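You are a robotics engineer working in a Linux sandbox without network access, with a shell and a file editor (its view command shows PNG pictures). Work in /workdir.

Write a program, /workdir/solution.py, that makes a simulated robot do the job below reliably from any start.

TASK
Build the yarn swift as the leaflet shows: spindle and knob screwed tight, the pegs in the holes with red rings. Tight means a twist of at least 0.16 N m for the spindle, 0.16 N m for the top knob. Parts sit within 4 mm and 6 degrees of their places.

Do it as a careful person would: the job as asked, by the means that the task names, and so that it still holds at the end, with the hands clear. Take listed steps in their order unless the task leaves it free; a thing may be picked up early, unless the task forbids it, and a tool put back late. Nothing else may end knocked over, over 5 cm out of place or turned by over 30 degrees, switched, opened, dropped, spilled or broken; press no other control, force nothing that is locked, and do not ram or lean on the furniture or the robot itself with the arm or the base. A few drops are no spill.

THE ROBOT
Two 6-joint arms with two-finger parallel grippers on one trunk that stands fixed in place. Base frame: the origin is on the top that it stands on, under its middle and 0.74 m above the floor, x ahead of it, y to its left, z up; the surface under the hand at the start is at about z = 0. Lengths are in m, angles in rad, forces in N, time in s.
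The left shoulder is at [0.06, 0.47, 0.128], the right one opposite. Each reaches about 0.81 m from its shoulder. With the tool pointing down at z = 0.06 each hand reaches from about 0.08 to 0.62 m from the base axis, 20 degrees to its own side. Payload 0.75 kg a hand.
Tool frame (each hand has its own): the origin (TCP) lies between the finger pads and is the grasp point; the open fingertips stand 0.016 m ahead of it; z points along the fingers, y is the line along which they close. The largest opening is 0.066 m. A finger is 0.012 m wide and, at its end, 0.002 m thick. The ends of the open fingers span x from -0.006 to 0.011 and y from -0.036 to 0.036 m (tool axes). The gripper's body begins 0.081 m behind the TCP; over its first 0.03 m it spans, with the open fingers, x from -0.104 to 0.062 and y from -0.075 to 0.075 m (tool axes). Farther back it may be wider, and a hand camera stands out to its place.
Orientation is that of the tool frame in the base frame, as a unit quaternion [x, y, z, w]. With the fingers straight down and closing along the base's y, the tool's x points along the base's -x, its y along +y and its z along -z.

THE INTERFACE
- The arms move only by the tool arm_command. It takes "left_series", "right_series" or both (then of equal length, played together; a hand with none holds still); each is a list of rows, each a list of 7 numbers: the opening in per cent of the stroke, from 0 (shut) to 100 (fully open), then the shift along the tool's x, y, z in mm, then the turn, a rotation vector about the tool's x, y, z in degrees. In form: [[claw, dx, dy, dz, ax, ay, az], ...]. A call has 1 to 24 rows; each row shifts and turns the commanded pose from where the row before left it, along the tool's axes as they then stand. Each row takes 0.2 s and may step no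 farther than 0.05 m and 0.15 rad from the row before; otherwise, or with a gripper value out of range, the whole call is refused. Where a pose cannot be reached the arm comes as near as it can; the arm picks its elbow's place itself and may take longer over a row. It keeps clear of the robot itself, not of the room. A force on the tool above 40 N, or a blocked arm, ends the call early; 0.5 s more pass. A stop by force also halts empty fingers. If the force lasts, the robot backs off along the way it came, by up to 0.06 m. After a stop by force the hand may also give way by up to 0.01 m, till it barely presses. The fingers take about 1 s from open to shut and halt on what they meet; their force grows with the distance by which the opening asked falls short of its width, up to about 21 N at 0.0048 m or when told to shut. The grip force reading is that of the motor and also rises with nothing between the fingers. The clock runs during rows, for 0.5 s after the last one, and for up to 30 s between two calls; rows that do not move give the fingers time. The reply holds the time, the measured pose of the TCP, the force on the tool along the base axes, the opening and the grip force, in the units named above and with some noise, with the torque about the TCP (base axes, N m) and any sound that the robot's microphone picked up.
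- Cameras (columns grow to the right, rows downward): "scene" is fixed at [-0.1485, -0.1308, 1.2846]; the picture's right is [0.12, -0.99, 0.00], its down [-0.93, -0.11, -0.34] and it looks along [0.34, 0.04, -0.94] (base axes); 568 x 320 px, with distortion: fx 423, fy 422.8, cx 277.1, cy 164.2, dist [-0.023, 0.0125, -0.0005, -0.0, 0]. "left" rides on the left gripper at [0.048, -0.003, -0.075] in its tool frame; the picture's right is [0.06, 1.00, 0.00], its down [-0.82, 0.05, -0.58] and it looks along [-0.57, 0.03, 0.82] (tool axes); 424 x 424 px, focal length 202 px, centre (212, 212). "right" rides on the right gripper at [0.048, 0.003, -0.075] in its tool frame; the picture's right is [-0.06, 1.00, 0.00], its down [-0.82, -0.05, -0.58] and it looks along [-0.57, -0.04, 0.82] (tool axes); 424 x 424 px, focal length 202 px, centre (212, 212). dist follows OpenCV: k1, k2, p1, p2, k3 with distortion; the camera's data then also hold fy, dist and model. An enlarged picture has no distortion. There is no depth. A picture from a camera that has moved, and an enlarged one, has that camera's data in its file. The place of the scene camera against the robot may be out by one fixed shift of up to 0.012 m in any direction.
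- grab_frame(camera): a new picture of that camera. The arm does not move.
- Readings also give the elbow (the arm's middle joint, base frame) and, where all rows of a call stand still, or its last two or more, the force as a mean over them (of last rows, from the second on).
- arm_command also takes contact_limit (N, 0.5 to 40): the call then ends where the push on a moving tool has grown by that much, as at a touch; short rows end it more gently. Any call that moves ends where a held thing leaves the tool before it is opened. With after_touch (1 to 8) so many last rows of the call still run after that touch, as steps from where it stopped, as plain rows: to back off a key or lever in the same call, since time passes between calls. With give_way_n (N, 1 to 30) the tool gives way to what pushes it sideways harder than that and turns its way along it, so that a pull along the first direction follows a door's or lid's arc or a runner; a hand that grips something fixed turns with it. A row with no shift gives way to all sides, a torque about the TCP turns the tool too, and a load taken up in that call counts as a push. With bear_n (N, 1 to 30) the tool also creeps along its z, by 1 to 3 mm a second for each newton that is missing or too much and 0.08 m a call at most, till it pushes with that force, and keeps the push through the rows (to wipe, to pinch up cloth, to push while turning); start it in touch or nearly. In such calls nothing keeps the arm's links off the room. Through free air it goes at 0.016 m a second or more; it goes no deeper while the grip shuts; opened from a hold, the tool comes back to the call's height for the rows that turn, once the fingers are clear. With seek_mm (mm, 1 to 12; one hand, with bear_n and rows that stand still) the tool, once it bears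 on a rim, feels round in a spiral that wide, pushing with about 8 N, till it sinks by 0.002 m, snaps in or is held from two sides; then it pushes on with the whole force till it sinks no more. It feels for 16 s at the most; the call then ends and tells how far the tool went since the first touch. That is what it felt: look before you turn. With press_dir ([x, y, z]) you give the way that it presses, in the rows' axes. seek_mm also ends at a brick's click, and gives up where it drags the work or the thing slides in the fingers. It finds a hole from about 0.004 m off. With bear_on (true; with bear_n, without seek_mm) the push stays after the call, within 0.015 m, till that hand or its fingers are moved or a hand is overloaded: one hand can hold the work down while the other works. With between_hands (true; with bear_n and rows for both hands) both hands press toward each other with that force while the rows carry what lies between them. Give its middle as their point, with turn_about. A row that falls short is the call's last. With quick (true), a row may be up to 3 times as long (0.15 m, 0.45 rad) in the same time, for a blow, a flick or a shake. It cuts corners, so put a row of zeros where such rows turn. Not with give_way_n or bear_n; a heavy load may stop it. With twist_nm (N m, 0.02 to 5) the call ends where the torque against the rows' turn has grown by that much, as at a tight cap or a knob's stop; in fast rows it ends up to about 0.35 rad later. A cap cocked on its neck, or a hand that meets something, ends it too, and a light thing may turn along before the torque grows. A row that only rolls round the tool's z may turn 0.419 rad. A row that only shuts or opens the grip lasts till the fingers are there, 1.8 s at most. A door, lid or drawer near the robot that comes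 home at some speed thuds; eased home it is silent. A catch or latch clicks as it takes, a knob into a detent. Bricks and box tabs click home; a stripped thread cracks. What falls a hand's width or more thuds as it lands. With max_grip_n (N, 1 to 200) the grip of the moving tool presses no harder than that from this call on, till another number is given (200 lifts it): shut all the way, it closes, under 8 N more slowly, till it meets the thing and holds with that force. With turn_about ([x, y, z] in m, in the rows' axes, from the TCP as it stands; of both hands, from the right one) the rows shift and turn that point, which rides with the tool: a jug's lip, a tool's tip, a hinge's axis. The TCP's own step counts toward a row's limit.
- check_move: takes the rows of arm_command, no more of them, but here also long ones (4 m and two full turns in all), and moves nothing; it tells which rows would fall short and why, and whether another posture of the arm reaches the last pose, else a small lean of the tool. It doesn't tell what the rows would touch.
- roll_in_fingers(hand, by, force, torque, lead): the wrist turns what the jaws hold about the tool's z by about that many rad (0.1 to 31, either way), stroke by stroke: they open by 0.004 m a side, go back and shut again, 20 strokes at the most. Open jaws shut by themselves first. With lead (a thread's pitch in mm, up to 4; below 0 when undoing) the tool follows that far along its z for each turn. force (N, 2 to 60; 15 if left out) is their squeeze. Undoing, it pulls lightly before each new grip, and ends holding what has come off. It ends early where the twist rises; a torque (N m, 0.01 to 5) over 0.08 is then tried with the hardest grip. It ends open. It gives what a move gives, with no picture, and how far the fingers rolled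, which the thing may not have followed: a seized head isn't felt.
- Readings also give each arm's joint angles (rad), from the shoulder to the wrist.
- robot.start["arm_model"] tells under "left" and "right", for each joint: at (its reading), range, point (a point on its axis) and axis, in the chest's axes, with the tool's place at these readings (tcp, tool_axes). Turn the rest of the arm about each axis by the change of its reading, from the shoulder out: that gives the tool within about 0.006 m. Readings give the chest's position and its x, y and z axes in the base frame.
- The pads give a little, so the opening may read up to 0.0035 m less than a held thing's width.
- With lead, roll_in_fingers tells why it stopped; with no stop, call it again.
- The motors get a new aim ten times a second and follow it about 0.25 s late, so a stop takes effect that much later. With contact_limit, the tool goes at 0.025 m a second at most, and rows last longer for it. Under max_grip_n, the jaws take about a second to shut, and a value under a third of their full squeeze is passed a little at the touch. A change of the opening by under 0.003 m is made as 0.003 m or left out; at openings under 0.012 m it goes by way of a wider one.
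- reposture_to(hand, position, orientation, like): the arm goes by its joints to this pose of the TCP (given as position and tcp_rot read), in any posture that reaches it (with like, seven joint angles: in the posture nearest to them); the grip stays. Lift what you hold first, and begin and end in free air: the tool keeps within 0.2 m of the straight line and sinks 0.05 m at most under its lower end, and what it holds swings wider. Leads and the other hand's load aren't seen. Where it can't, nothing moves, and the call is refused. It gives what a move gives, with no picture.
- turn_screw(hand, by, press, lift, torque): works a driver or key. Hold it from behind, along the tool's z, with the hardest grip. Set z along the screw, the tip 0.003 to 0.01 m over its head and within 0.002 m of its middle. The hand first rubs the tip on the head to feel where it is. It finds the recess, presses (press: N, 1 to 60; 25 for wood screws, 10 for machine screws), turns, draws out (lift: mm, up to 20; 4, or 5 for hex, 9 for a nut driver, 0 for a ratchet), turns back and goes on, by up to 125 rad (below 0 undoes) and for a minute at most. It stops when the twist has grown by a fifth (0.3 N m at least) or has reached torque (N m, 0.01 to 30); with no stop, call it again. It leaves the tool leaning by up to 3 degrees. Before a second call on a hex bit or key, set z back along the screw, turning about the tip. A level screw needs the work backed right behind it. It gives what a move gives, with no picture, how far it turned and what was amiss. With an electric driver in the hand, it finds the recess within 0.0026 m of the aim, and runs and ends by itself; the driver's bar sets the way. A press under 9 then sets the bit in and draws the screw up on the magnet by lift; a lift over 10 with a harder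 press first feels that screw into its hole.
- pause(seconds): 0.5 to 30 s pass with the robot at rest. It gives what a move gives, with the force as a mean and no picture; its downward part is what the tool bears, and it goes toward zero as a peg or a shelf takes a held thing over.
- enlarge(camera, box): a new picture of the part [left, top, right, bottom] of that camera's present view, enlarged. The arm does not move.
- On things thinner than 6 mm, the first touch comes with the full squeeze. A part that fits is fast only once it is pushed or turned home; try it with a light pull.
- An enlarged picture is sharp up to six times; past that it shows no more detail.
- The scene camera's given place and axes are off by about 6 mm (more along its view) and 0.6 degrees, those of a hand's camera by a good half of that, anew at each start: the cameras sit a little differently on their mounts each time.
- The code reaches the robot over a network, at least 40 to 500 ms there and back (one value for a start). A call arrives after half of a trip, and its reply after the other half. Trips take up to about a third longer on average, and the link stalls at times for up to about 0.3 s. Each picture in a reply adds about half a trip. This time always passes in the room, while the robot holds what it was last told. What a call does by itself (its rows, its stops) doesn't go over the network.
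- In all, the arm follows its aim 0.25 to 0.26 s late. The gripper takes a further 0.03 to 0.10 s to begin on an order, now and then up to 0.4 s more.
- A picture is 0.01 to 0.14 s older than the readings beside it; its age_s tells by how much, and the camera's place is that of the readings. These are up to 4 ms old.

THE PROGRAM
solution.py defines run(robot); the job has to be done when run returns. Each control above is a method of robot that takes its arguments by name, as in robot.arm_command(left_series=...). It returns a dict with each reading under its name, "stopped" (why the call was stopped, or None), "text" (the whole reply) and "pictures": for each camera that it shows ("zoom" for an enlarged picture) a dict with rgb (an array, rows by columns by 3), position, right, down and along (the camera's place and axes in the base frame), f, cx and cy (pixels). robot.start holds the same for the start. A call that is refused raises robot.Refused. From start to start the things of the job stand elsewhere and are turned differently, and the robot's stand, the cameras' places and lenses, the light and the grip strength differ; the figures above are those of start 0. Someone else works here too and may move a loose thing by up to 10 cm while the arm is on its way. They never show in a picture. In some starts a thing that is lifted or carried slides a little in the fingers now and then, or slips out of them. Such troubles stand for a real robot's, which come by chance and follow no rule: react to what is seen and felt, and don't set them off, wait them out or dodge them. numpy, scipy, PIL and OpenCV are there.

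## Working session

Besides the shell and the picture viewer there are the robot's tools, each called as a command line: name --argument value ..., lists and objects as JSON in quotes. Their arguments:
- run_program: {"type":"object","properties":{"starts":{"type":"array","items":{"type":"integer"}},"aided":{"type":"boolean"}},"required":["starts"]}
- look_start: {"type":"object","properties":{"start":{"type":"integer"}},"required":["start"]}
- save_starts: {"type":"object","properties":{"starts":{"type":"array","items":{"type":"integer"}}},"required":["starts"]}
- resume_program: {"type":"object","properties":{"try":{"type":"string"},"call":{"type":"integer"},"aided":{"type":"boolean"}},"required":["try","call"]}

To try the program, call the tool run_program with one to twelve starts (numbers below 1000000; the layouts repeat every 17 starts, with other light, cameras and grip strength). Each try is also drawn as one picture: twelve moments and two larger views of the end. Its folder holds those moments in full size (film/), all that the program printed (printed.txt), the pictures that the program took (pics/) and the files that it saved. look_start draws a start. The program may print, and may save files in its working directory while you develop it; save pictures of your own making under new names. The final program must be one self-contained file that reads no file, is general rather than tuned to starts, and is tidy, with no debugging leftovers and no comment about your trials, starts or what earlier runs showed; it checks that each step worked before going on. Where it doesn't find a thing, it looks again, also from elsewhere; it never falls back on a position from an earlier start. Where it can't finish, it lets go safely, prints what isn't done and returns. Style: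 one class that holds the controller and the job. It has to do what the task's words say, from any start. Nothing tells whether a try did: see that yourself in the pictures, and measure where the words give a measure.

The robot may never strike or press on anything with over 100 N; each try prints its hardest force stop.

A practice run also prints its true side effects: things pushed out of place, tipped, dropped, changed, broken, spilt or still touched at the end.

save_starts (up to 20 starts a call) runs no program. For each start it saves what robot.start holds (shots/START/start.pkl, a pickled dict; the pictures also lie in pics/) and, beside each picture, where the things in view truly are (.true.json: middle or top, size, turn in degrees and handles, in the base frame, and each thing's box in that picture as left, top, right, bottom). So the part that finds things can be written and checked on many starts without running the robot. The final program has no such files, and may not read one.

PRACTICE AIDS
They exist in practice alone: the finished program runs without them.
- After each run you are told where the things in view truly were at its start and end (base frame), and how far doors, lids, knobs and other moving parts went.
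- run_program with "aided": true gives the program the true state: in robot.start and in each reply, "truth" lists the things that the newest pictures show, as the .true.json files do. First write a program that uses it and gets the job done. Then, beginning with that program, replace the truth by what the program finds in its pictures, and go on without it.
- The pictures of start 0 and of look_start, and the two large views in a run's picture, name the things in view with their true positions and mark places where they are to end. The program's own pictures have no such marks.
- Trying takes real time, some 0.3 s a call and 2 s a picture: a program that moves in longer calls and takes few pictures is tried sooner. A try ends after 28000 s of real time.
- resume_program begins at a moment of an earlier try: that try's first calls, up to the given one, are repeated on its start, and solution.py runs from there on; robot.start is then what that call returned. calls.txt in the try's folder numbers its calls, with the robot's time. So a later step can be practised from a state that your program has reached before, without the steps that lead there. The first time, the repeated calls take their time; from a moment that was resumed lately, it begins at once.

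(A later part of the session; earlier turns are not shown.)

```bash
cd /workdir; cat src/c_x.py src/c_y.py src/e_find.py
```

```text
def sample(image, places):
    """The image's values at pixel places, which may lie between pixels."""
    flat = places.reshape(len(places), -1, 2).astype(np.float32)
    values = cv2.remap(image, flat, None, cv2.INTER_LINEAR, borderMode=cv2.BORDER_REPLICATE)
    return values.reshape(places.shape[:-1] + image.shape[2:])


def in_view(picture, points, blocks=()):
    """Which points lie in the picture and behind neither the robot nor the blocks."""
    places, depth = project(picture, points)
    shown = (depth > 0.02) & (places.min(1) > 2) & (places.max(1) < len(picture.rgb) - 3)
    eye = picture.camera[:3, 3]
    rays, balls = points[shown] - eye, picture.robot[:, :3] - eye
    along = unit(rays) @ balls.T
    hidden = ((balls**2).sum(1) - along**2 < picture.robot[:, 3]**2) & (along < np.linalg.norm(rays, axis=1)[:, None])
    hidden = (hidden & (along > 0.03)).any(1)
    if len(blocks) and len(rays):
        steps = points[shown, None] - unit(rays)[:, None] * np.linspace(0.006, 0.15, 16)[:, None]
        middle = steps.mean(0)
        near = all_distances(blocks, middle).min(1) < np.linalg.norm(steps - middle, axis=2).max()
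        if near.any():
            gaps = distances(list(itertools.compress(blocks, near)), steps.reshape(-1, 3))
            hidden |= (gaps.reshape(len(rays), -1) < 0).any(1)
    shown[shown] = ~hidden
    return shown


def outline(picture, shape, pose, blocks=()):
    """Points of the shape's edges that the picture shows, and their tangents, in the shape's axes."""
    eye = carry(invert(pose), picture.camera[:3, 3])
    points, tangents = shape.edges(eye)
    steps = points[:, None] + unit(eye - points)[:, None] * np.geomspace(0.5 * MM, 0.15, 26)[:, None]
    shown = ~shape.inside(steps).any(1)
    shown[shown] = in_view(picture, carry(pose, points[shown]), blocks)
    return points[shown], tangents[shown]


def nearest_edges(picture, places, normals, reach):
    """How far along its normal each place lies from a clear edge, and how clear and near that is (0 to 1)."""
    stride = max(1.0, np.median(reach) / 4)
    steps = np.arange(-10, 11) * stride
    tangents = normals[:, None, None, ::-1] * (1, -1)
    grid = places[:, None, None] + normals[:, None, None] * steps[:, None, None] \
        + tangents * np.linspace(-2, 2, 5)[:, None] * stride
    profile = sample(picture.tone, grid).mean(2)
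    slope = np.linalg.norm(profile[:, 2:] - profile[:, :-2], axis=2)
    before, peak, after = slope[:, :-2], slope[:, 1:-1], slope[:, 2:]
    offsets = steps[2:-2] + 0.5 * stride * (before - after) / np.minimum(before - 2 * peak + after, -1e-6)
    weights = ((peak >= before) & (peak > after)) * peak**2 / (peak**2 + 0.08**2)
    weights = weights * np.exp(-0.5 * (offsets / reach[:, None])**2)
    best = np.arange(len(places)), weights.argmax(1)
    return offsets[best], weights[best]


def fit(pictures, shape, pose, spread, reach=3 * MM, blocks=(), frame=None):
    """Move the shape till its edges lie on those of the pictures. Returns its pose and how well they do (0 to 1).

    spread tells how far it may shift along and turn about the axes of frame (else upright ones in its middle)."""
    frame = shift(*carry(pose, shape.middle)) if frame is None else frame
    first, values, quality = pose, np.zeros(6), 0.0
    spread = np.asarray(spread, float)
    for index, width in enumerate(np.r_[np.geomspace(reach, 0.3 * MM, 10), 0.3 * MM, 0.3 * MM]):
        if index % 4 == 0:
            outlines = [(picture, *outline(picture, shape, pose, blocks)) for picture in pictures]
        normal, pull, found = np.eye(6), -values, []
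        for picture, points, tangents in outlines:
            if len(points) < 5:
                continue
            world = carry(pose, points)
            places, depth = project(picture, world)
            along = project(picture, carry(pose, points + 1e-4 * tangents))[0] - places
            normals = unit(along)[:, ::-1] * (1, -1)
            pixels = np.maximum(width * picture.f / depth, 0.8)
            offsets, weights = nearest_edges(picture, places, normals, pixels)
            across = np.c_[normals, -(normals * (places - picture.centre)).sum(1) / picture.f]
            across = across * (picture.f / depth)[:, None] @ picture.camera[:3, :3].T @ frame[:3, :3]
            slopes = np.c_[across, np.cross(carry(invert(frame), world), across)] * spread
            scaled = slopes.T * weights / pixels**2 * min(1, 60 / len(points))
            normal, pull = normal + scaled @ slopes, pull + scaled @ offsets
            found.append(weights)
        if not found:
            return first, 0.0
        values = values + np.linalg.solve(normal, pull)
        pose = frame @ nudge(values * spread) @ invert(frame) @ first
        quality = np.concatenate(found).sum() / (sum(map(len, found)) + 10)
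    return pose, quality


COLOURS = ("unknown", "table", "white", "pale", "brown", "red")
FAIR, CLEAR = 0.36, 0.56  # the grades of a part that is seen well enough, and plainly
CELL = 4 * MM
LEVELS = np.array([4, 9, 15, 21, 27, 36, 48, 62, 78, 96]) * MM


def table_tone(pictures):
    """The table's colour in the pictures of one camera."""
    spots = np.array(list(itertools.product(np.linspace(0.1, 0.45, 15), np.linspace(-0.55, 0.3, 30), [0])))
    tones = [sample(item.tone, project(item, spots[in_view(item, spots)])[0]) for item in pictures
             if in_view(item, spots).any()]
    tones = np.vstack(tones)
    redness = tones[:, 0] - tones[:, 1]
    return np.median(tones[redness < np.quantile(redness, 0.2) + 0.06], 0)


def colours(tone, table):
    """For each pixel its index in COLOURS."""
    tone = np.log(np.exp(tone) - 21) - np.log(np.exp(table) - 21)
    light, red, blue = tone[..., 1], tone[..., 0] - tone[..., 1], tone[..., 2] - tone[..., 1]
    rules = {"red": red > 0.65, "brown": (red > 0.25) & (blue + 1.5 * red > 0.4 + 0.15 * np.maximum(light + 0.4, 0)),
             "pale": (red > 0.2) & (blue < -0.03),
             "unknown": light < np.where(red < 0.06, -1.1, -0.55), "table": red < 0.07}
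    return np.select(list(rules.values()), [COLOURS.index(name) for name in rules], COLOURS.index("white"))


def vote(pictures, low, counts):
    """For a grid of points over the table: how often the pictures show each colour there."""
    axes = [start + CELL * np.arange(count) for start, count in zip(low, counts)] + [LEVELS]
    points = np.stack(np.meshgrid(*axes, indexing="ij"), -1)
    votes = np.zeros((points.size // 3, len(COLOURS)), np.float32)
    for picture in pictures:
        places, depth = project(picture, points.reshape(-1, 3))
        seen = np.flatnonzero((np.abs(places - len(picture.rgb) / 2).max(1) < len(picture.rgb) / 2 - 1) & (depth < 0.7))
        across, down = np.rint(places[seen]).astype(int).T
        votes[seen, colours(picture.tone, picture.table)[down, across]] += np.minimum(1, (0.3 / depth[seen])**2)
    return Record(low=np.array(low), votes=votes.reshape(points.shape[:3] + (-1,)))


def template(shape, rest):
    """Points inside the resting part and points close round it."""
    corners = carry(rest, shape.skin)
    spots = [np.arange(a - 10 * MM, b + 10 * MM, 2 * MM) for a, b in zip(corners.min(0)[:2], corners.max(0)[:2])]
    points = np.stack(np.meshgrid(*spots, LEVELS, indexing="ij"), -1)
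    solid = shape.inside(carry(invert(rest), points)).astype(np.uint8)
    near, far = (cv2.dilate(solid, cv2.getStructuringElement(cv2.MORPH_ELLIPSE, (size, size))) for size in (5, 9))
    chosen = (points[solid > 0], points[far > near])
    return [item[np.random.default_rng(0).permutation(len(item))[:120]] for item in chosen]


def candidates(grid, name, taken):
    """Poses outside the blocks taken where the votes look like the resting part, the best first."""
    shape, votes = SHAPES[name], grid.votes
    own, table = votes[..., COLOURS.index(shape.colour)], votes[..., COLOURS.index("table")]
    solid = votes[..., 2:].sum(-1)
    share = own / (own + table + 0.3 * (solid - own) + 0.3)
    body = 0.7 * share + 0.3 * solid / (solid + table + 0.3)

    def look_up(volume, points, cells, yaws):
        spun = (points[:, 0] + 1j * points[:, 1]) * np.exp(1j * yaws)[..., None] / CELL
        x, y = (np.clip(np.rint(part).astype(np.int32) + cells[..., k, None], 0, volume.shape[k] - 1)
                for k, part in enumerate((spun.real, spun.imag)))
        return volume[x, y, LEVELS.searchsorted(points[:, 2])]

    found = []
    for rank, rest in enumerate(RESTS[name]):
        inner, outer = template(shape, rest)
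        core = np.median(inner, 0) if shape.round else carry(rest, shape.middle)
        inner, outer = (points - core * (1, 1, 0) for points in (inner, outer))
        seeds = np.argwhere(share[:, :, np.abs(LEVELS - core[2]).argmin()] > 0.3).astype(np.int32)
        seeds = seeds[distances(taken, np.c_[grid.low + seeds * CELL, np.full(len(seeds), core[2])]) > 3 * MM]
        period = 2 * np.pi if shape.round else np.pi
        yaws = np.arange(0, period, min(0.2, 7 * MM / shape.size))[:1 if shape.round and abs(rest[2, 2]) > 0.99 else None]
        rough = np.array([look_up(body, inner[:16], seeds, yaw).mean(1) - 0.5 * look_up(share, outer[:8], seeds, yaw).mean(1)
                          for yaw in yaws])
        turns, places = np.unravel_index(np.argsort(-rough, None)[:4000], rough.shape)
        cells, yaws = seeds[places], yaws[turns]
        round_it = np.sort(look_up(share, outer, cells, yaws), 1)
        scores = look_up(body, inner, cells, yaws).mean(1) - 0.4 * (round_it.mean(1) + round_it[:, 90:].mean(1))
        for _ in range(6):
            if len(scores) and scores.max() > 0.05:
                best = scores.argmax()
                pose = shift(*grid.low + cells[best] * CELL, 0) @ turn("z", yaws[best]) @ shift(*-core[:2], 0) @ rest
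                found.append((scores[best] - 0.15 * (rank > 0), pose))
                near = np.linalg.norm(cells - cells[best], axis=1) * CELL < 0.012 + 0.3 * shape.size
                scores[near & (np.cos((yaws - yaws[best]) * 2 * np.pi / period) > 0.85)] = 0
    return [pose for _, pose in sorted(found, key=lambda item: -item[0])]


def colour_share(pictures, shape, pose, blocks):
    """How much of the part, where it should be seen, has its colour and not the table's."""
    points = np.random.default_rng(0).uniform(shape.skin.min(0), shape.skin.max(0), (300, 3))
    points = carry(pose, points[shape.inside(points)])
    counts = np.zeros(len(COLOURS))
    for picture in pictures:
        across, down = np.rint(project(picture, points[in_view(picture, points, blocks)])[0]).astype(int).T
        counts += np.bincount(colours(picture.tone[down, across], picture.table), minlength=len(COLOURS))
    own, table = counts[COLOURS.index(shape.colour)], counts[COLOURS.index("table")]
    return own / (own + table + 0.4 * (counts[2:].sum() - own) + 1)


def best_views(pictures, shape, pose, blocks, count=5):
    points = carry(pose, shape.skin[::1 + len(shape.skin) // 24] * 0.9 + shape.middle * 0.1)
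    worth = [in_view(item, points, blocks).mean() * item.f / np.linalg.norm(points.mean(0) - item.camera[:3, 3])
             for item in pictures]
    return [pictures[index] for index in np.argsort(worth)[::-1][:count] if worth[index] > 0]


def grade(pictures, shape, pose, blocks, tries=0, sway=0.03):
    """Fit a resting part from pose and from places close by. Returns its pose and how well it shows (0 to 1)."""
    random = np.random.default_rng(0)
    spread = [0.01, 0.01, 0.003, sway, sway, 0.1]
    best, quality = fit(pictures, shape, pose, spread, blocks=blocks)
    for _ in range(tries):
        step = best[:3, :3] @ (random.normal(size=3) * (2 * MM + 0.025 * np.ptp(shape.skin, axis=0)))
        other = fit(pictures, shape, shift(*step * (1, 1, 0.3)) @ best, spread, blocks=blocks)
        if other[1] > quality + 0.02:
            best, quality = other
    return best, quality * colour_share(pictures, shape, best, blocks)


def find(pictures, name, guesses, blocks):
    """The pose, near one of the guessed ones, in which the pictures show the part best, and its grade."""
    shape, best = SHAPES[name], (None, 0.0)
    for index, pose in enumerate(guesses):
        views = best_views(pictures, shape, pose, blocks)
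        pose, score = grade(views, shape, pose, blocks)
        if score > best[1] - 0.1 and 0.15 < score < CLEAR:
            pose, score = grade(views, shape, pose, blocks, 4, 0.1)
        if score > best[1] + 0.04:
            best = pose, score
        if best[1] > CLEAR - 0.01 * index:
            break
    return best


def leaflets(points):
    """Blocks for the tall flat things among the points, reaching away from the robot."""
    points = points[(points[:, 2] > 0.035) & (points[:, 2] < 0.45) & (points[:, 0] > 0.2) & (points[:, 0] < 0.85)]
    random, blocks = np.random.default_rng(0), []
    while len(points) > 40 and len(blocks) < 3:
        a, b, c = points[random.integers(len(points), size=(3, 600))]
        normals = unit(np.cross(b - a, c - a))
        close = (np.abs(points @ normals.T - (a * normals).sum(1)) < 3 * MM) * (np.abs(normals[:, 2]) < 0.85)
        close = close[:, (close.sum(0) * (np.abs(normals).sum(1) > 0.5)).argmax()]
        if close.sum() < 40:
            break
        middle = np.median(points[close], 0)
        normal = np.linalg.svd(points[close] - points[close].mean(0), full_matrices=False)[2][2]
        normal *= np.sign(normal[:2] @ -middle[:2])
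        side = unit(np.cross(UP, normal))
        frame = shift(*points[close].mean(0))
        frame[:3, :3] = np.transpose([side, np.cross(normal, side), normal])
        low, high = np.quantile(carry(invert(frame), points[close]), (0.004, 0.996), axis=0)
        blocks.append(block(frame, (low[0] - 0.04, high[0] + 0.04), (-0.5, high[1] + 0.04), (-0.2, 0.003)))
        points = points[distances(blocks, points) > 0.015]
    return blocks


def describe(shape, pose):
    return np.r_[carry(pose, shape.middle) / MM, yaw_of(pose) / DEG, tilt_of(pose) / DEG].round(1)


def upright_spin(shape, pose):
    """The same pose of a round part, spun so that its y axis is level."""
    return pose @ turn("z", np.arctan2(pose[2, 1], pose[2, 0])) if shape.round and abs(pose[2, 2]) < 0.95 else pose


def other_rests(thing):
    """The thing's pose, and the other ways in which it could rest at the same place."""
    shape, pose = thing.shape, thing.pose
    lying = shape.round and abs(pose[2, 2]) < 0.7
    yaw = np.arctan2(pose[0, 2], -pose[1, 2]) if lying else yaw_of(pose)
    place = shift(*carry(pose, shape.middle)[:2], 0) @ turn("z", yaw)
    return [pose] + [place @ rest for rest in RESTS[thing.name] if lying or not shape.round or abs(rest[2, 2]) > 0.7]


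def right_way_up(pictures, thing, blocks):
    """The thing's pose or that pose turned over, whichever the pictures show better."""
    middle = shift(*thing.shape.middle)
    poses = [thing.pose, thing.pose @ middle @ turn("x", np.pi) @ invert(middle)]
    graded = [grade(pictures, thing.shape, pose, blocks, 2) for pose in poses]
    return max(graded, key=lambda item: item[1] + 0.02 * item[0][2, 2])[0]

    # ---- finding things

    def blocks_of(self, without):
        return [item for thing in self.things if not any(thing is other for other in without)
                for item in thing.shape.blocks(thing.pose)]

    def count_votes(self, pictures, centre=None, radius=0.0):
        """The colour votes for the whole table or round centre; notes where the table is bare."""
        first, last = np.zeros(2, int), np.array(self.bare.shape)
        if centre is not None:
            first, last = (np.clip((centre[:2] + side * radius - TABLE[0]) / CELL, 0, last).astype(int) for side in (-1, 1))
        grid = vote(pictures, TABLE[0] + first * CELL, last - first)
        self.bare[first[0]:last[0], first[1]:last[1]] += grid.votes[:, :, 0, COLOURS.index("table")]
        return grid

    def is_bare(self, points):
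        cells = np.clip(np.rint((points[..., :2] - TABLE[0]) / CELL).astype(int), 0, np.array(self.bare.shape) - 1)
        return self.bare[cells[..., 0], cells[..., 1]] > 0.8

    def detect(self, thing, pictures, grid=None, guesses=(), least=FAIR):
        """Look for the thing at the guessed poses and where the votes suggest it. Sets its pose if it is there."""
        hiding = self.blocks_of([thing]) + robot_blocks()
        guesses = list(guesses) + (candidates(grid, thing.name, hiding + self.furniture)[:16] if grid else [])
        pose, score = find(pictures, thing.name, guesses, hiding)
        self.note("detect", thing.name, round(score, 2), pose is not None and describe(thing.shape, pose))
        if score < least:
            return False
        thing.pose = upright_spin(thing.shape, pose)
        if not any(thing is other for other in self.things):
            self.things.append(thing)
        return True

    def forget(self, thing):
        self.things = [other for other in self.things if other is not thing]

    def stock(self, rack, pictures):
        """Note the pegs that stand in the rack."""
        for peg in self.pegs:
            if peg.rack is rack:
                self.forget(peg)
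                peg.rack = None
        for side in (-1, 1):
            peg = next((peg for peg in self.pegs if not self.known(peg)), None)
            if peg and self.detect(peg, pictures, guesses=[rack.pose @ shift(side * 50 * MM, 0, 8 * MM)], least=0.25):
                peg.rack = rack

    def known(self, thing):
        return any(thing is other for other in self.things)

    def take_stock(self, pictures):
        """Find in pictures of the whole table whatever is not known yet."""
        grid = self.count_votes(pictures)
        for thing in [self.foot, *self.racks, *self.parts.values(), *self.pegs]:
            if not self.known(thing) and self.detect(thing, pictures, grid) and thing.name == "rack":
                self.stock(thing, pictures)

    def free_hands(self, point):
        """The empty hands, the nearer one first."""
        return sorted((hand for hand in SIDES if not self.held[hand]),
                      key=lambda hand: np.linalg.norm(shoulder(hand) - point))

    def views_of(self, hand, point, distance, radii, count, without=()):
        """Pictures from several directions, enlarged to each of the radii (None: whole) round point."""
        self.park(OTHER[hand])
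        if not self.held[hand]:
            self.set_gap(hand, FULL_GAP)
        sights, pictures = [], []
        while len(sights) < count:
            sight = self.go_to_view(hand, point, distance, without, sights)
            if sight is None:
                break
            sights.append(sight)
            pictures += [self.photograph(hand, point if radius else None, radius) for radius in radii]
        return pictures

    def close_ups(self, thing, hand=None):
        point = carry(thing.pose, thing.shape.middle)
        radii = [thing.shape.size + 0.015] + [0.045] * (thing.shape.size > 0.1)
        for hand in [hand] if hand else self.free_hands(point):
            pictures = self.views_of(hand, point, 0.16 + 0.3 * thing.shape.size, radii, 2, [thing, *self.swift])
            if pictures:
                return pictures
        return []

    def search(self, thing):
        """Find a thing that isn't where it was: first round that place, then all over the table."""
        self.note("search", thing.name)
        if thing.rack:
            rack, thing.rack = thing.rack, None
            self.forget(thing)
            self.measure(rack)
            return
        point = carry(thing.pose, thing.shape.middle) * (1, 1, 0)
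        for hand in self.free_hands(point)[:1]:
            pictures = self.views_of(hand, point + 0.02 * UP, 0.3, [None], 4, [thing])
            if pictures and self.detect(thing, pictures, self.count_votes(pictures, point, 0.2 + thing.shape.size)):
                return
        pictures = self.survey()
        if not self.detect(thing, pictures, self.count_votes(pictures)):
            self.forget(thing)
            raise Trouble(f"the {thing.name} is nowhere to be seen")

    def measure(self, thing):
        """Measure from close by how the thing lies, searching for it if it has gone."""
        for _ in range(3):
            pictures = self.close_ups(thing)
            if self.detect(thing, pictures, guesses=other_rests(thing)):
                if thing.name in GRIPS and thing.name != "washer" and not thing.rack:
                    thing.pose = upright_spin(thing.shape, right_way_up(pictures, thing, self.blocks_of([thing])))
                if thing.name == "rack":
                    self.stock(thing, self.views_of(pictures[0].hand, thing.pose[:3, 3] + 0.06 * UP, 0.22, [0.1], 2,
                                                    [thing, *self.pegs]))
                return
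            self.search(thing)
            if not self.known(thing):
                break
        raise Trouble(f"the {thing.name} could not be measured")
```

```bash
cd /workdir; cat src/f_plan.py; cat dev/truth.py dev/ds.py; cat /tmp/t7.py; cat tools/build.sh; sed -n 1,60p dev/base.py; cat solution.py
```

```text
    # ---- planning

    def posture_cost(self, hand, tool):
        """How awkward the tool pose is for the arm; infinite out of its range."""
        q = self.within_range(hand, tool, 0.01)
        if q is None:
            return np.inf
        low, high = joint_range(hand) + self.offset[hand]
        return 0.4 * np.exp(-np.minimum(q - low, high - q) / 0.08).sum() + 0.1 * abs(q[3]) + 0.03 * abs(q[5])

    def best_grasp(self, hand, thing, pose, grip, rise, screwing=False):
        """The best way for this hand to have this grip on the thing at pose and to lift it by rise, or None."""
        options = []
        for spin in np.arange(0, 360, 15 if thing.shape.round else 180) * DEG:
            tool = pose @ turn("z", spin) @ grip.tool
            cost = grip.cost + 0.5 * (1 + tool[2, 2]) + self.posture_cost(hand, tool)
            if screwing and cost < np.inf:
                cost += abs(joints_for(hand, tool)[5] + STROKE / 2)
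            options.append((cost, spin, tool))
        floor = min(carry(pose, thing.shape.skin)[:, 2].min(), 5 * MM) - 6 * MM
        best, room = None, None
        for cost, spin, tool in sorted(options, key=lambda option: option[0]):
            if cost >= (best.cost if best else np.inf):
                break
            room = room or self.room_test(hand, grip.width + OPENING, thing, floor)
            stations = [tool, shift(0, 0, rise) @ tool, tool @ shift(0, 0, -STANDOFF), tool @ shift(0, 0, -STANDOFF / 2)]
            least = np.inf
            for station in stations:
                q = self.within_range(hand, station, 0.01)
                least = -1 if q is None or least < 3 * MM else min(least, room(q))
            if least >= 3 * MM:
                tips = tool_balls(tool, grip.width + OPENING)[:, :3]
                cost += 4 * MM / least + 0.3 * (~self.is_bare(tips[tips[:, 2] < 13 * MM])).sum()
                if not best or cost < best.cost:
                    best = Record(cost=cost, hand=hand, grip=grip, spin=turn("z", spin))
        return best

    def grasps(self, thing, pose, rise=35 * MM, final=False):
        screwing = final and thing.name in ("spindle", "knob")
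        found = [self.best_grasp(hand, thing, pose, grip, rise, screwing)
                 for hand in SIDES for grip in GRIPS[thing.name] if grip.final or not final]
        return sorted(filter(None, found), key=lambda grasp: grasp.cost)

    def meeting(self, thing, pick, put):
        """Where one hand can pass the thing to the other: the giver's joint angles and the taker's spin, or None."""
        def sweep(tool, width):
            return np.vstack([tool_balls(tool, width)] + [tool_balls(tool @ shift(0, 0, -back), width + OPENING)
                                                          for back in (0, 0.015, 0.03, 0.05)])

        giving = sweep(pick.grip.tool, pick.grip.width)
        spins = [turn("z", spin * DEG) for spin in range(0, 360, 45 if thing.shape.round else 180)]
        spins = [(spin, ball_distance(giving, sweep(spin @ put.grip.tool, put.grip.width))) for spin in spins]
        spins = [(spin, room) for spin, room in spins if room > 2 * MM]
        random, options = np.random.default_rng(0), []
        for _ in range(1500 * bool(spins)):
            *point, yaw, pitch, roll = random.uniform((0.22, -0.15, 0.17, -np.pi, 0, -np.pi), (0.4, 0.15, 0.27, np.pi, 1.6, np.pi))
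            giver = pointing(point, yaw, pitch) @ turn("z", roll)
            cost = self.posture_cost(pick.hand, giver) + self.posture_cost(pick.hand, giver @ shift(0, 0, -STANDOFF))
            for spin, room in spins if cost < np.inf else ():
                taker = giver @ invert(pick.grip.tool) @ spin @ put.grip.tool
                more = self.posture_cost(put.hand, taker) + self.posture_cost(put.hand, taker @ shift(0, 0, -STANDOFF))
                options.append((cost + more + 3 * MM / room + giver[2, 2] + taker[2, 2] + 3 * point[2], giver, taker, spin))
        blocks = self.obstacles([thing])
        for cost, giver, taker, spin in sorted(options, key=lambda option: option[0])[:40]:
            arms = [(hand, joints_for(hand, tool @ shift(0, 0, -back)))
                    for hand, tool in ((pick.hand, giver), (put.hand, taker)) for back in (0, STANDOFF)]
            first, second = (arm_balls(*arms[index], FULL_GAP)[0][-14:] for index in (0, 2))
            skin = carry(giver @ invert(pick.grip.tool), thing.shape.skin)
            if cost < np.inf and min(self.room_test(hand, FULL_GAP, thing)(q) for hand, q in arms) > 0.025 \
                    and min(ball_distance(first, second), distances(blocks, skin).min(), skin[:, 2].min() - 0.03) > 0.025:
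                return Record(q=arms[0][1], spin=spin)
        return None

    def best_way(self, thing, picks, puts):
        """The best pair of a pick and a put, by one hand or with a handover, or None."""
        pairs = [(pick.cost + put.cost + 1.5 * (pick.hand != put.hand), pick, put) for pick in picks for put in puts
                 if pick.hand != put.hand and thing.name != "washer" or pick.hand == put.hand and pick.grip is put.grip]
        for index, (cost, pick, put) in enumerate(sorted(pairs, key=lambda pair: pair[0])):
            meeting = self.meeting(thing, pick, put) if pick.hand != put.hand and index < 30 else None
            if meeting or pick.hand == put.hand:
                return Record(cost=cost, pick=pick, put=put, meeting=meeting)
        return None

    def free_spots(self, thing):
        """Poses in which the thing could lie on the bare table, the nearest first."""
        shape = thing.shape
        rest = resting(thing.name, *{"spindle": (14.5, 90), "peg": (9, 88)}.get(thing.name, (shape.middle[2] / MM,)))
        skin = carry(rest, shape.skin)
        round_it = np.vstack([skin + [x, y, 0] for x in (-0.02, 0, 0.02) for y in (-0.02, 0, 0.02)])
        blocks, spots = self.obstacles([thing]), []
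        yaws = range(0, 1 if thing.name in ("washer", "knob") else 180, 15)
        for x, y, yaw in itertools.product(np.arange(0.14, 0.5, 0.02), np.arange(-0.56, 0.44, 0.02), yaws):
            place = shift(x, y, 0) @ turn("z", yaw * DEG)
            if self.is_bare(place[:3, 3]) and self.is_bare(carry(place, round_it)).all():
                room = distances(blocks, carry(place, skin)).min()
                if room > 0.025:
                    far = np.linalg.norm(place[:2, 3] - thing.pose[:2, 3]) + np.linalg.norm(place[:2, 3] - self.foot.pose[:2, 3])
                    spots.append((far + 0.008 / room, place @ rest))
        spots = sorted(spots, key=lambda spot: spot[0])
        while spots:
            yield spots[0][1]
            spots = [spot for spot in spots if np.linalg.norm(spot[1][:2] - spots[0][1][:2]) > 0.05]

    def cross_yaw(self):
        """The way to lay the pale arm so that both arms lie clear and every part can be brought to its place."""
        arms = [self.parts["pale arm"], self.parts["dark arm"]]
        blocks, options = self.obstacles([self.foot, *self.parts.values()]), []
        for yaw in np.arange(0, 180, 4) * DEG:
            seats = [shift(*self.foot.pose[:3, 3]) @ turn("z", yaw) @ SEATS[arm.name].place for arm in arms]
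            skin = np.vstack([carry(seat, arms[0].shape.skin) for seat in seats])
            room = min(distances(blocks, skin + height * UP).min() for height in (0, 0.03, 0.06))
            if room > 6 * MM:
                options.append((0.03 / min(room, 0.06), yaw, seats))
        best = (np.inf, None)
        picks = [self.grasps(arm, arm.pose) if self.known(arm) else [] for arm in arms]
        for cost, yaw, seats in sorted(options, key=lambda option: option[0])[:24]:
            for arm, seat, own in zip(arms, seats, picks):
                puts = self.grasps(arm, seat, SEATS[arm.name].depth + HOVER, True)
                direct = [put.cost for put in puts if any(pick.hand == put.hand and pick.grip is put.grip for pick in own)]
                cost += min(direct + [put.cost + 2 for put in puts] + [100])
            for seat, side in itertools.product(seats, (-1, 1)):
                hole = seat @ shift(side * 0.15, 0, 0) @ SEATS["peg"].place
                if cost < best[0]:
                    cost += 0.5 * min([put.cost for put in self.grasps(self.pegs[0], hole, 16 * MM + HOVER, True)] + [20])
            best = min(best, (cost, yaw), key=lambda item: item[0])
        self.note("cross", best)
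        return best
import json,glob,re,os,numpy as np
from swift import *
def truth(start):
    T={}
    for s in os.listdir('/workdir/shots'):
        if int(s)%17==start%17:
            for f in glob.glob(f'/workdir/shots/{s}/pics/*.true.json'):
                for t in json.load(open(f))['things']: T[(t['name'],tuple(np.round(t['centre'],2)))]=t
    return list(T.values())
NAMES={'swift foot':'foot','thick washer':'washer','pale arm':'pale arm','dark arm':'dark arm','yarn peg':'peg','spindle':'spindle','top knob':'knob','spindle rack':'rack','peg holder':'rack'}
def gauge(b): return shift(.06,0,0)@turn('z',np.mean([b.offset[h][0] for h in SIDES]))@shift(-.06,0,0)
def true_things(start,G=np.eye(4)):
    out=[];furn=[]
    for t in truth(start):
        P=G@shift(*t['centre'])@turn('z',t['yaw']*DEG)
        if t['name'] in NAMES:
            n=NAMES[t['name']]; s=SHAPES[n]; out.append(Record(name=n,shape=s,pose=P@turn('y' if n=='spindle' else 'x',t['tilt']*DEG)@shift(*-s.middle),raw=t))
        elif t['name']=='leaflet' and t['centre'][1]<0.3: furn.append(block(P,(-.22,.22),(-.1,.1),(-.14,.14)))
    return out,furn or [block(np.eye(4),(.52,1),(-.6,.1),(0,.28))]
def start_no(): return int(re.search(r'start(\d+)$',os.getcwd()).group(1))
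def snapshot(b):
    A=[b.foot,*b.racks,*b.parts.values(),*b.pegs]; ix=lambda t:None if t is None else [i for i,u in enumerate(A) if u is t][0]
    d={k:v for k,v in vars(b).items() if k not in('robot','foot','racks','parts','pegs','things','swift','held','note','state') and not callable(v)}
    return d,[{k:(ix(v) if k=='rack' else v) for k,v in vars(t).items() if k!='shape'} for t in A],[ix(t) for t in b.things],[ix(t) for t in b.swift],{h:ix(t) for h,t in b.held.items()}
def restore(b,s):
    A=[b.foot,*b.racks,*b.parts.values(),*b.pegs]; vars(b).update(s[0])
    for t,v in zip(A,s[1]):
        vars(t).update(v); t.rack=None if v['rack'] is None else A[v['rack']]
        if t.grip: t.grip=min(GRIPS[t.name],key=lambda g:np.abs(g.tool-t.grip.tool).sum())
    b.things=[A[i] for i in s[2]]; b.swift=[A[i] for i in s[3]]; b.held={h:None if i is None else A[i] for h,i in s[4].items()}
import sys; sys.path[:0]=['/workdir/dev','/workdir/tools']
import pickle,glob
from truth import *
from sheet import sheet
np.set_printoptions(precision=2,suppress=True,linewidth=200)
def dataset(start):
    d=pickle.load(open(sorted(glob.glob(f'/workdir/runs/*_start{start}/data.pkl'))[-1],'rb'))
    for p in d['P']+[p for c in d['close'] for p in c[2]]: p.rgb=cv2.imdecode(p.rgb,1)
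    return d
STARTS=[18,19,21,22,24,26,27,28,30,31,32,33]
def tone(p):
    p.tone=np.log(cv2.GaussianBlur(p.rgb.astype(np.float32),(0,0),0.7)+25); return p
def draw(p,items,scale=1):
    im=cv2.resize(p.rgb,None,fx=scale,fy=scale,interpolation=cv2.INTER_CUBIC)
    for shape,pose in items:
        pts,_=outline(p,shape,pose)
        for u in project(p,carry(pose,pts))[0]: cv2.circle(im,tuple((((u+.5)*scale-.5)*16).astype(int)),12,(0,0,255),-1,cv2.LINE_AA,4)
    return im
class R0: start=pickle.load(open('/workdir/shots/0/start.pkl','rb'))
def builder(st,fresh=False):
    b=SwiftBuilder(R0); f=f'/tmp/b{st}.pkl'
    if os.path.exists(f) and not fresh: restore(b,pickle.load(open(f,'rb'))); return b
    d=dataset(st); P=[tone(p) for p in d['P']]; b.offset=d['offset']; b.mount=d['mount']
    for h in SIDES:
        b.table[h]=table_tone([p for p in P if p.hand==h])
    for p in P: p.table=b.table[p.hand]
    b.furniture=leaflets(d['X']); b.take_stock(P); pickle.dump(snapshot(b),open(f,'wb')); return b
def fmt(g): return f'{g.hand[0]}{[i for v in GRIPS.values() for i,x in enumerate(v) if x is g.grip][0]}:{g.cost:.1f}'
def topview(b,extra=()):
    k=500; im=np.full((340,600,3),255,np.uint8); uv=lambda p:np.c_[(0.5-p[:,1])*k,(0.66-p[:,0])*k]
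    bare=cv2.resize((b.bare>0.8).astype(np.uint8),None,fx=2,fy=2,interpolation=0)[::-1,::-1][:340,:600]; im[:bare.shape[0],:bare.shape[1]][bare>0]=(200,235,200)
    col={'pale':(220,150,40),'brown':(100,50,0),'red':(255,0,0),'white':(0,0,255)}
    for t in sorted(b.things,key=lambda t:t.name=='peg'):
        cv2.polylines(im,[(cv2.convexHull(uv(carry(t.pose,t.shape.skin)).astype(np.float32))*8).astype(int)],True,(0,0,0) if t.name=='peg' else col[t.shape.colour],1,cv2.LINE_AA,3)
    return im
from dev.ds import *
import time
class R: start=pickle.load(open('/workdir/shots/0/start.pkl','rb'))
def fmt(g): return f'{g.hand[0]}{[i for v in GRIPS.values() for i,x in enumerate(v) if x is g.grip][0]}:{g.cost:.1f}'
for st in map(int,sys.argv[1:]):
    d=dataset(st); P=[tone(p) for p in d['P']]; b=SwiftBuilder(R); b.offset=d['offset']; b.mount=d['mount']; t0=time.time()
    for h in SIDES:
        tt=table_tone([p for p in P if p.hand==h])
        for p in P:
            if p.hand==h: p.table=tt
    b.furniture=leaflets(d['X']); b.take_stock(P); line=f'{st} L{st%17} stock {time.time()-t0:.0f}s n={len(b.things)}'; t0=time.time()
    c,yaw=b.cross_yaw(); line+=f' cross {c:.1f} {yaw and yaw/DEG} {time.time()-t0:.0f}s'
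    F=shift(*b.foot.pose[:3,3])@turn('z',yaw or 0); b.foot.pose=F
    for n in ('spindle','washer','pale arm','dark arm','knob'):
        t=b.parts[n]; t0=time.time()
        if not b.known(t): line+=f' | {n} unknown'; continue
        seat=F@SEATS[n].place; picks=b.grasps(t,t.pose); puts=b.grasps(t,seat,SEATS[n].depth+HOVER,True); w=b.best_way(t,picks,puts)
        line+=f' | {n[:4]} '+(f'{fmt(w.pick)}>{fmt(w.put)}' if w else f'NONE {len(picks)},{len(puts)}')
        if picks and puts and not w:
            for k,sp in zip(range(30),b.free_spots(t)):
                g=b.grasps(t,sp); w1=b.best_way(t,picks,g); w2=w1 and b.best_way(t,g,puts)
                if w2: line+=f' via#{k} {sp[:2,3]} {fmt(w1.pick)}>{fmt(w1.put)},{fmt(w2.pick)}>{fmt(w2.put)}'; break
        line+=f' {time.time()-t0:.0f}s'; t.pose=seat
    H=[b.grasps(b.pegs[0],F@SEATS[n].place@shift(s*.15,0,0)@SEATS['peg'].place,.056,True) for n in('pale arm','dark arm') for s in(-1,1)]
    line+=' | holes '+' '.join(fmt(h[0]) if h else 'NONE' for h in H)+' pegs '+' '.join(fmt(g[0]) if g else 'NONE' for p in b.pegs if b.known(p) for g in [b.grasps(p,p.pose)])
    print(line,flush=True)
#!/bin/bash
cat /workdir/src/[a-z]_*.py > /workdir/dev/swift.py
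import numpy as np, pickle, time, cv2
from scipy.spatial.transform import Rotation as Ro
SIDE={'left':1,'right':-1}
def rz(a): c,s=np.cos(a),np.sin(a); return np.array([[c,-s,0],[s,c,0],[0,0,1.]])
def ry(a): c,s=np.cos(a),np.sin(a); return np.array([[c,0,s],[0,1.,0],[-s,0,c]])
def rx(a): c,s=np.cos(a),np.sin(a); return np.array([[1.,0,0],[0,c,-s],[0,s,c]])
def pose(R,p): T=np.eye(4); T[:3,:3]=R; T[:3,3]=p; return T
def down(p,yaw=0,tilt=0,roll=0): return pose(rz(np.radians(yaw))@ry(np.pi-np.radians(tilt))@rx(np.radians(roll)),p)
L1,A1,L2,L3=0.3059,0.1959,0.3,0.1997
LO=np.array([-3.054,-1.815,0.035,-3.054,-1.83,-3.054]); HI=np.array([3.054,1.2217,3.106,3.054,2.199,3.054])
def sh(h): return np.array([0.06,0.47*SIDE[h],0.128])
def fk(h,c):
    R=rz(c[0]); e=sh(h)+R@ry(c[1]+A1)[:,2]*L1; R=R@ry(c[1]+c[2]); w=e+R[:,2]*L2
    R=R@rz(c[3])@ry(c[4])@rz(c[5]); return pose(R,w+R[:,2]*L3)
def ik(h,T):
    w=T[:3,3]-L3*T[:3,2]-sh(h); hd=np.arctan2(w[1],w[0]); r=np.hypot(w[0],w[1]); d=np.hypot(r,w[2])
    if d>L1+L2: return None
    a=np.arctan2(r,w[2])-np.arccos((L1**2+d*d-L2**2)/(2*L1*d)); b=np.pi-np.arccos((L1**2+L2**2-d*d)/(2*L1*L2))
    M=(rz(hd)@ry(a+b)).T@T[:3,:3]
    return np.array([hd,a-A1,b+A1,np.arctan2(M[1,2],M[0,2]),np.arccos(M[2,2]),np.arctan2(M[2,1],-M[2,0])])
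def canon(h,q):
    q=np.array(q)[[0,1,3,4,5,6]]; return q*np.array([-1,1,1,-1,1,-1]) if h=='left' else q
def rpose(r,h): return pose(Ro.from_quat(r[h+'_tcp_rot']).as_matrix(),r[h+'_position'])
class Log:
    def __init__(s,robot): s.r=robot; s.start=robot.start; s.Refused=robot.Refused; s.f=open('log.pkl','wb'); s.tag=''; s.put('start',{},robot.start,0)
    def put(s,n,k,r,dt):
        r=dict(r); r['pictures']={c:{**p,'rgb':cv2.imencode('.png',p['rgb'],[cv2.IMWRITE_PNG_COMPRESSION,1])[1]} for c,p in r.get('pictures',{}).items()}
        pickle.dump((n,k,r,dt,s.tag),s.f); s.f.flush()
    def __getattr__(s,n):
        def f(**k):
            t=time.time(); r=getattr(s.r,n)(**k); s.put(n,k,r,time.time()-t); return r
        return f
def load(d):
    out=[]
    with open(d+'/log.pkl','rb') as f:
        while True:
            try: e=pickle.load(f)
            except Exception: break
            for p in e[2]['pictures'].values(): p['rgb']=cv2.imdecode(p['rgb'],1)
            out.append(e)
    return out
class Bot:
    def __init__(s,robot):
        s.r=Log(robot); s.last=robot.start; s.cmd={h:rpose(s.last,h) for h in SIDE}; s.claw={h:100 for h in SIDE}
    def rows(s,h,Ts):
        out=[]
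        for T in Ts:
            D=np.linalg.inv(s.cmd[h])@T; s.cmd[h]=T
            out.append([s.claw[h],*map(float,D[:3,3]*1000),*map(float,Ro.from_matrix(D[:3,:3]).as_rotvec(degrees=True))])
        return out
    def path(s,h,T,step=0.04,rot=0.13):
        A=s.cmd[h]; a,b=ik(h,A),ik(h,T)
        assert b is not None and (b>LO).all() and (b<HI).all(),(T,b)
        n=int(np.ceil(max(np.linalg.norm(T[:3,3]-A[:3,3])/step,np.abs(a-b).sum()/rot/1.3,1)))
        while True:
            Ts=[pose(fk(h,a+(b-a)*t)[:3,:3],A[:3,3]*(1-t)+T[:3,3]*t) for t in np.arange(1,n+1)/n]
            if max(Ro.from_matrix(P[:3,:3].T@Q[:3,:3]).magnitude() for P,Q in zip([A]+Ts,Ts))<0.145: return Ts
            n+=1
    def move(s,h,T,step=0.04,**k):
        rows=s.rows(h,s.path(h,T,step))
import sys; sys.path.insert(0,'/workdir/dev')
from truth import *
import pickle,base,time
def run(robot):
    out=open('out.txt','w',1); np.set_printoptions(precision=2,suppress=True,linewidth=200)
    b=SwiftBuilder(base.Log(robot)); b.note=lambda *w:print('%.0f'%b.state['t'],*w,file=out)
    P=b.survey(); t=time.time(); X=b.calibrate(P); b.note('cal time',time.time()-t)
    b.things,b.furniture=true_things(start_no(),gauge(b)); close=[]
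    todo=[t for t in b.things if t.name not in('rack','peg')]+[t for t in b.things if t.name=='peg'][::2]
    for h in ('left','right'):
        b.park(OTHER[h])
        for t in todo:
            X0=carry(t.pose,t.shape.middle)
            if (X0[1]>-0.02)!=(h=='left'): continue
            seen=[];pics=[]
            try:
                for i in range(2):
                    s=b.go_to_view(h,t,X0,0.16+0.3*t.shape.size,seen)
                    if s is None: b.note('no view',t.name); break
                    seen.append(s); pics.append(b.photograph(h,X0,t.shape.size+0.015))
                    if t.shape.size>0.07: pics.append(b.photograph(h,X0+[0,0,0.01],0.04))
            except Trouble as e: b.note(t.name,e)
            close.append((t.name,t.pose,pics)); b.note(t.name,len(pics),b.sag[h]*1000)
    for p in P+[p for c in close for p in c[2]]: p.rgb=cv2.imencode('.png',p.rgb)[1]
    pickle.dump(dict(P=P,X=X,close=close,G=gauge(b),offset=b.offset,mount=b.mount),open('data.pkl','wb'))
```

```bash
cd /workdir; cat src/c_vision.py; ls runs; ls view | head -50; cat tools/sheet.py; ls tools; cat shots/0/pics/000_scene.true.json | head -60
```

```text
# ------------------------------------------------------------------ vision

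def project(picture, points):
    """Pixel places (column, row) and depths of points."""
    local = carry(invert(picture.camera), points)
    depth = np.maximum(local[..., 2:], 1e-3)
    return local[..., :2] / depth * picture.f + picture.centre, local[..., 2]


def features(picture):
    """Rays, in the camera's axes, and descriptors of the picture's key points outside the robot."""
    bright = cv2.erode(cv2.medianBlur(picture.rgb.max(2), 9), np.ones((9, 9))) > 70
    sift = cv2.SIFT_create(1500, contrastThreshold=0.012)
    keys, marks = sift.detectAndCompute(cv2.cvtColor(picture.rgb, cv2.COLOR_RGB2GRAY), bright.astype(np.uint8))
    if len(keys) < 2:
        return np.zeros((2, 3)), np.zeros((2, 128))
    places = (np.array([key.pt for key in keys]) - 0.25 - picture.centre) / picture.f
    return unit(np.c_[places, np.ones(len(keys))]), np.sqrt(marks / marks.sum(1, keepdims=True))


def meet(cameras, matches):
    """For matched rays: where they meet, their depths, the sine between them and how far they miss, as an angle."""
    first, second = (cameras[matches[:, k].astype(int)] for k in (0, 1))
    ray_a = np.einsum("nij,nj->ni", first[:, :3, :3], matches[:, 2:5])
    ray_b = np.einsum("nij,nj->ni", second[:, :3, :3], matches[:, 5:8])
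    base = second[:, :3, 3] - first[:, :3, 3]
    normal, plane_a, plane_b = np.cross(ray_a, ray_b), np.cross(base, ray_a), np.cross(base, ray_b)
    square = (normal**2).sum(1) + 1e-12
    depths = np.array([(plane_b * normal).sum(1), (plane_a * normal).sum(1)]) / square
    miss = (plane_a * ray_b).sum(1) / np.sqrt((plane_a**2 + plane_b**2).sum(1) + 1e-12)
    return first[:, :3, 3] + ray_a * depths[0, :, None], depths, np.sqrt(square), miss


def match_pictures(pictures):
    """Rows of (picture, picture, ray, ray) for key points that two pictures share."""
    found = [features(picture) for picture in pictures]
    cameras = np.array([picture.camera for picture in pictures])
    rows = [np.zeros((0, 8))]
    for i, j in itertools.combinations(range(len(pictures)), 2):
        gaps = 1 - found[i][1] @ found[j][1].T
        best, runner_up = np.partition(gaps, 1, axis=1)[:, :2].T
        nearest = gaps.argmin(1)
        kept = np.flatnonzero((best < 0.56 * runner_up) & (gaps.argmin(0)[nearest] == np.arange(len(gaps))))
        matches = np.c_[np.tile((i, j), (len(kept), 1)), found[i][0][kept], found[j][0][nearest[kept]]]
        _, depths, sine, miss = meet(cameras, matches)
        likely = (np.abs(miss) < 0.12) & (depths.min(0) > 0.12) & (depths.max(0) < 1) & (sine > 0.1)
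        if likely.sum() >= 10:
            rows.append(matches[likely])
    return np.vstack(rows)
002_start0
003_start0
005_start0
005_start17
005_start6
006_start0
007_start0
008_start0
008_start17
009_start0
010_start0
011_start0
011_start6
012_start0
013_start0
014_start0
015_start0
016_start0
017_start0
018_start1
019_start0
020_start0
021_start18
021_start19
021_start21
021_start22
021_start24
021_start26
021_start27
021_start28
021_start30
021_start31
021_start32
021_start33
a.png
b.png
c.png
import cv2,numpy as np
def sheet(ims,cols=5,size=254,out='/workdir/view/a.png',labels=None):
    ims=[cv2.resize(np.ascontiguousarray(i),(size,size*i.shape[0]//i.shape[1]),interpolation=cv2.INTER_AREA) for i in ims]
    for k,i in enumerate(ims): cv2.putText(i,str(labels[k] if labels else k),(2,11),0,0.38,(255,255,0),1)
    ims+=[ims[0]*0]*(-len(ims)%cols)
    cv2.imwrite(out,np.vstack([np.hstack(ims[i:i+cols]) for i in range(0,len(ims),cols)])[...,::-1])
build.sh
mont.py
plot.py
py
sheet.py
{"time_s": 0.0, "things": [{"name": "swift foot", "centre": [0.237, -0.147, 0.017], "size": [0.15, 0.15, 0.034], "yaw": 88.0, "tilt": 0, "foot_top_z": [0.0, 0.034], "box": [268, 163, 316, 212]}, {"name": "thick washer", "centre": [0.53, 0.14, 0.004], "size": [0.032, 0.032, 0.008], "yaw": -84.0, "tilt": 0, "foot_top_z": [0.0, 0.008]}, {"name": "pale arm", "centre": [0.417, -0.111, 0.021], "size": [0.4, 0.03, 0.018], "yaw": -86.0, "tilt": 0, "foot_top_z": [0.012, 0.03], "box": [226, 125, 349, 141]}, {"name": "dark arm", "centre": [0.481, -0.106, 0.021], "size": [0.4, 0.03, 0.018], "yaw": -86.0, "tilt": 0, "foot_top_z": [0.012, 0.03], "box": [245, 108, 335, 123]}, {"name": "yarn peg", "centre": [0.304, 0.094, 0.061], "size": [0.021, 0.021, 0.106], "yaw": 70.0, "tilt": 0, "foot_top_z": [0.008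, 0.114], "box": [212, 143, 221, 159]}, {"name": "yarn peg", "centre": [0.27, 0.0, 0.061], "size": [0.021, 0.021, 0.106], "yaw": 70.0, "tilt": 0, "foot_top_z": [0.008, 0.114], "box": [241, 158, 250, 173]}, {"name": "yarn peg", "centre": [0.244, -0.303, 0.061], "size": [0.021, 0.021, 0.106], "yaw": 115.0, "tilt": 0, "foot_top_z": [0.008, 0.114], "box": [340, 178, 351, 192]}, {"name": "yarn peg", "centre": [0.287, -0.394, 0.061], "size": [0.021, 0.021, 0.106], "yaw": 115.0, "tilt": 0, "foot_top_z": [0.008, 0.114], "box": [370, 168, 383, 182]}, {"name": "spindle", "centre": [0.253, 0.215, 0.015], "size": [0.03, 0.03, 0.069], "yaw": -112.0, "tilt": 90, "foot_top_z": [0.0, 0.03], "box": [169, 161, 188, 175]}, {"name": "top knob", "centre": [0.389, -0.392, 0.012], "size": [0.03, 0.03, 0.024], "yaw": -100.0, "tilt": 0, "foot_top_z": [0.0, 0.024], "box": [368, 148, 375, 157]}, {"name": "spindle rack", "centre": [0.287, 0.047, 0.012], "size": [0.15, 0.06, 0.024], "yaw": -110.0, "tilt": 0, "foot_top_z": [0.0, 0.024], "box": [207, 148, 259, 184]}, {"name": "arm rest", "centre": [0.449, -0.108, 0.006], "size": [0.186, 0.1, 0.012], "yaw": -86.0, "tilt": 0, "foot_top_z": [0.0, 0.012], "box": [258, 119, 315, 142]}, {"name": "peg holder", "centre": [0.266, -0.349, 0.012], "size": [0.15, 0.06, 0.024], "yaw": -65.0, "tilt": 0, "foot_top_z": [0.0, 0.024], "box": [331, 170, 383, 203]}, {"name": "leaflet", "centre": [0.638, -0.136, 0.133], "size": [0.42, 0.193, 0.265], "yaw": -87.0, "tilt": 0, "foot_top_z": [0.0, 0.265], "box": [236, 9, 379, 107]}]}
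```

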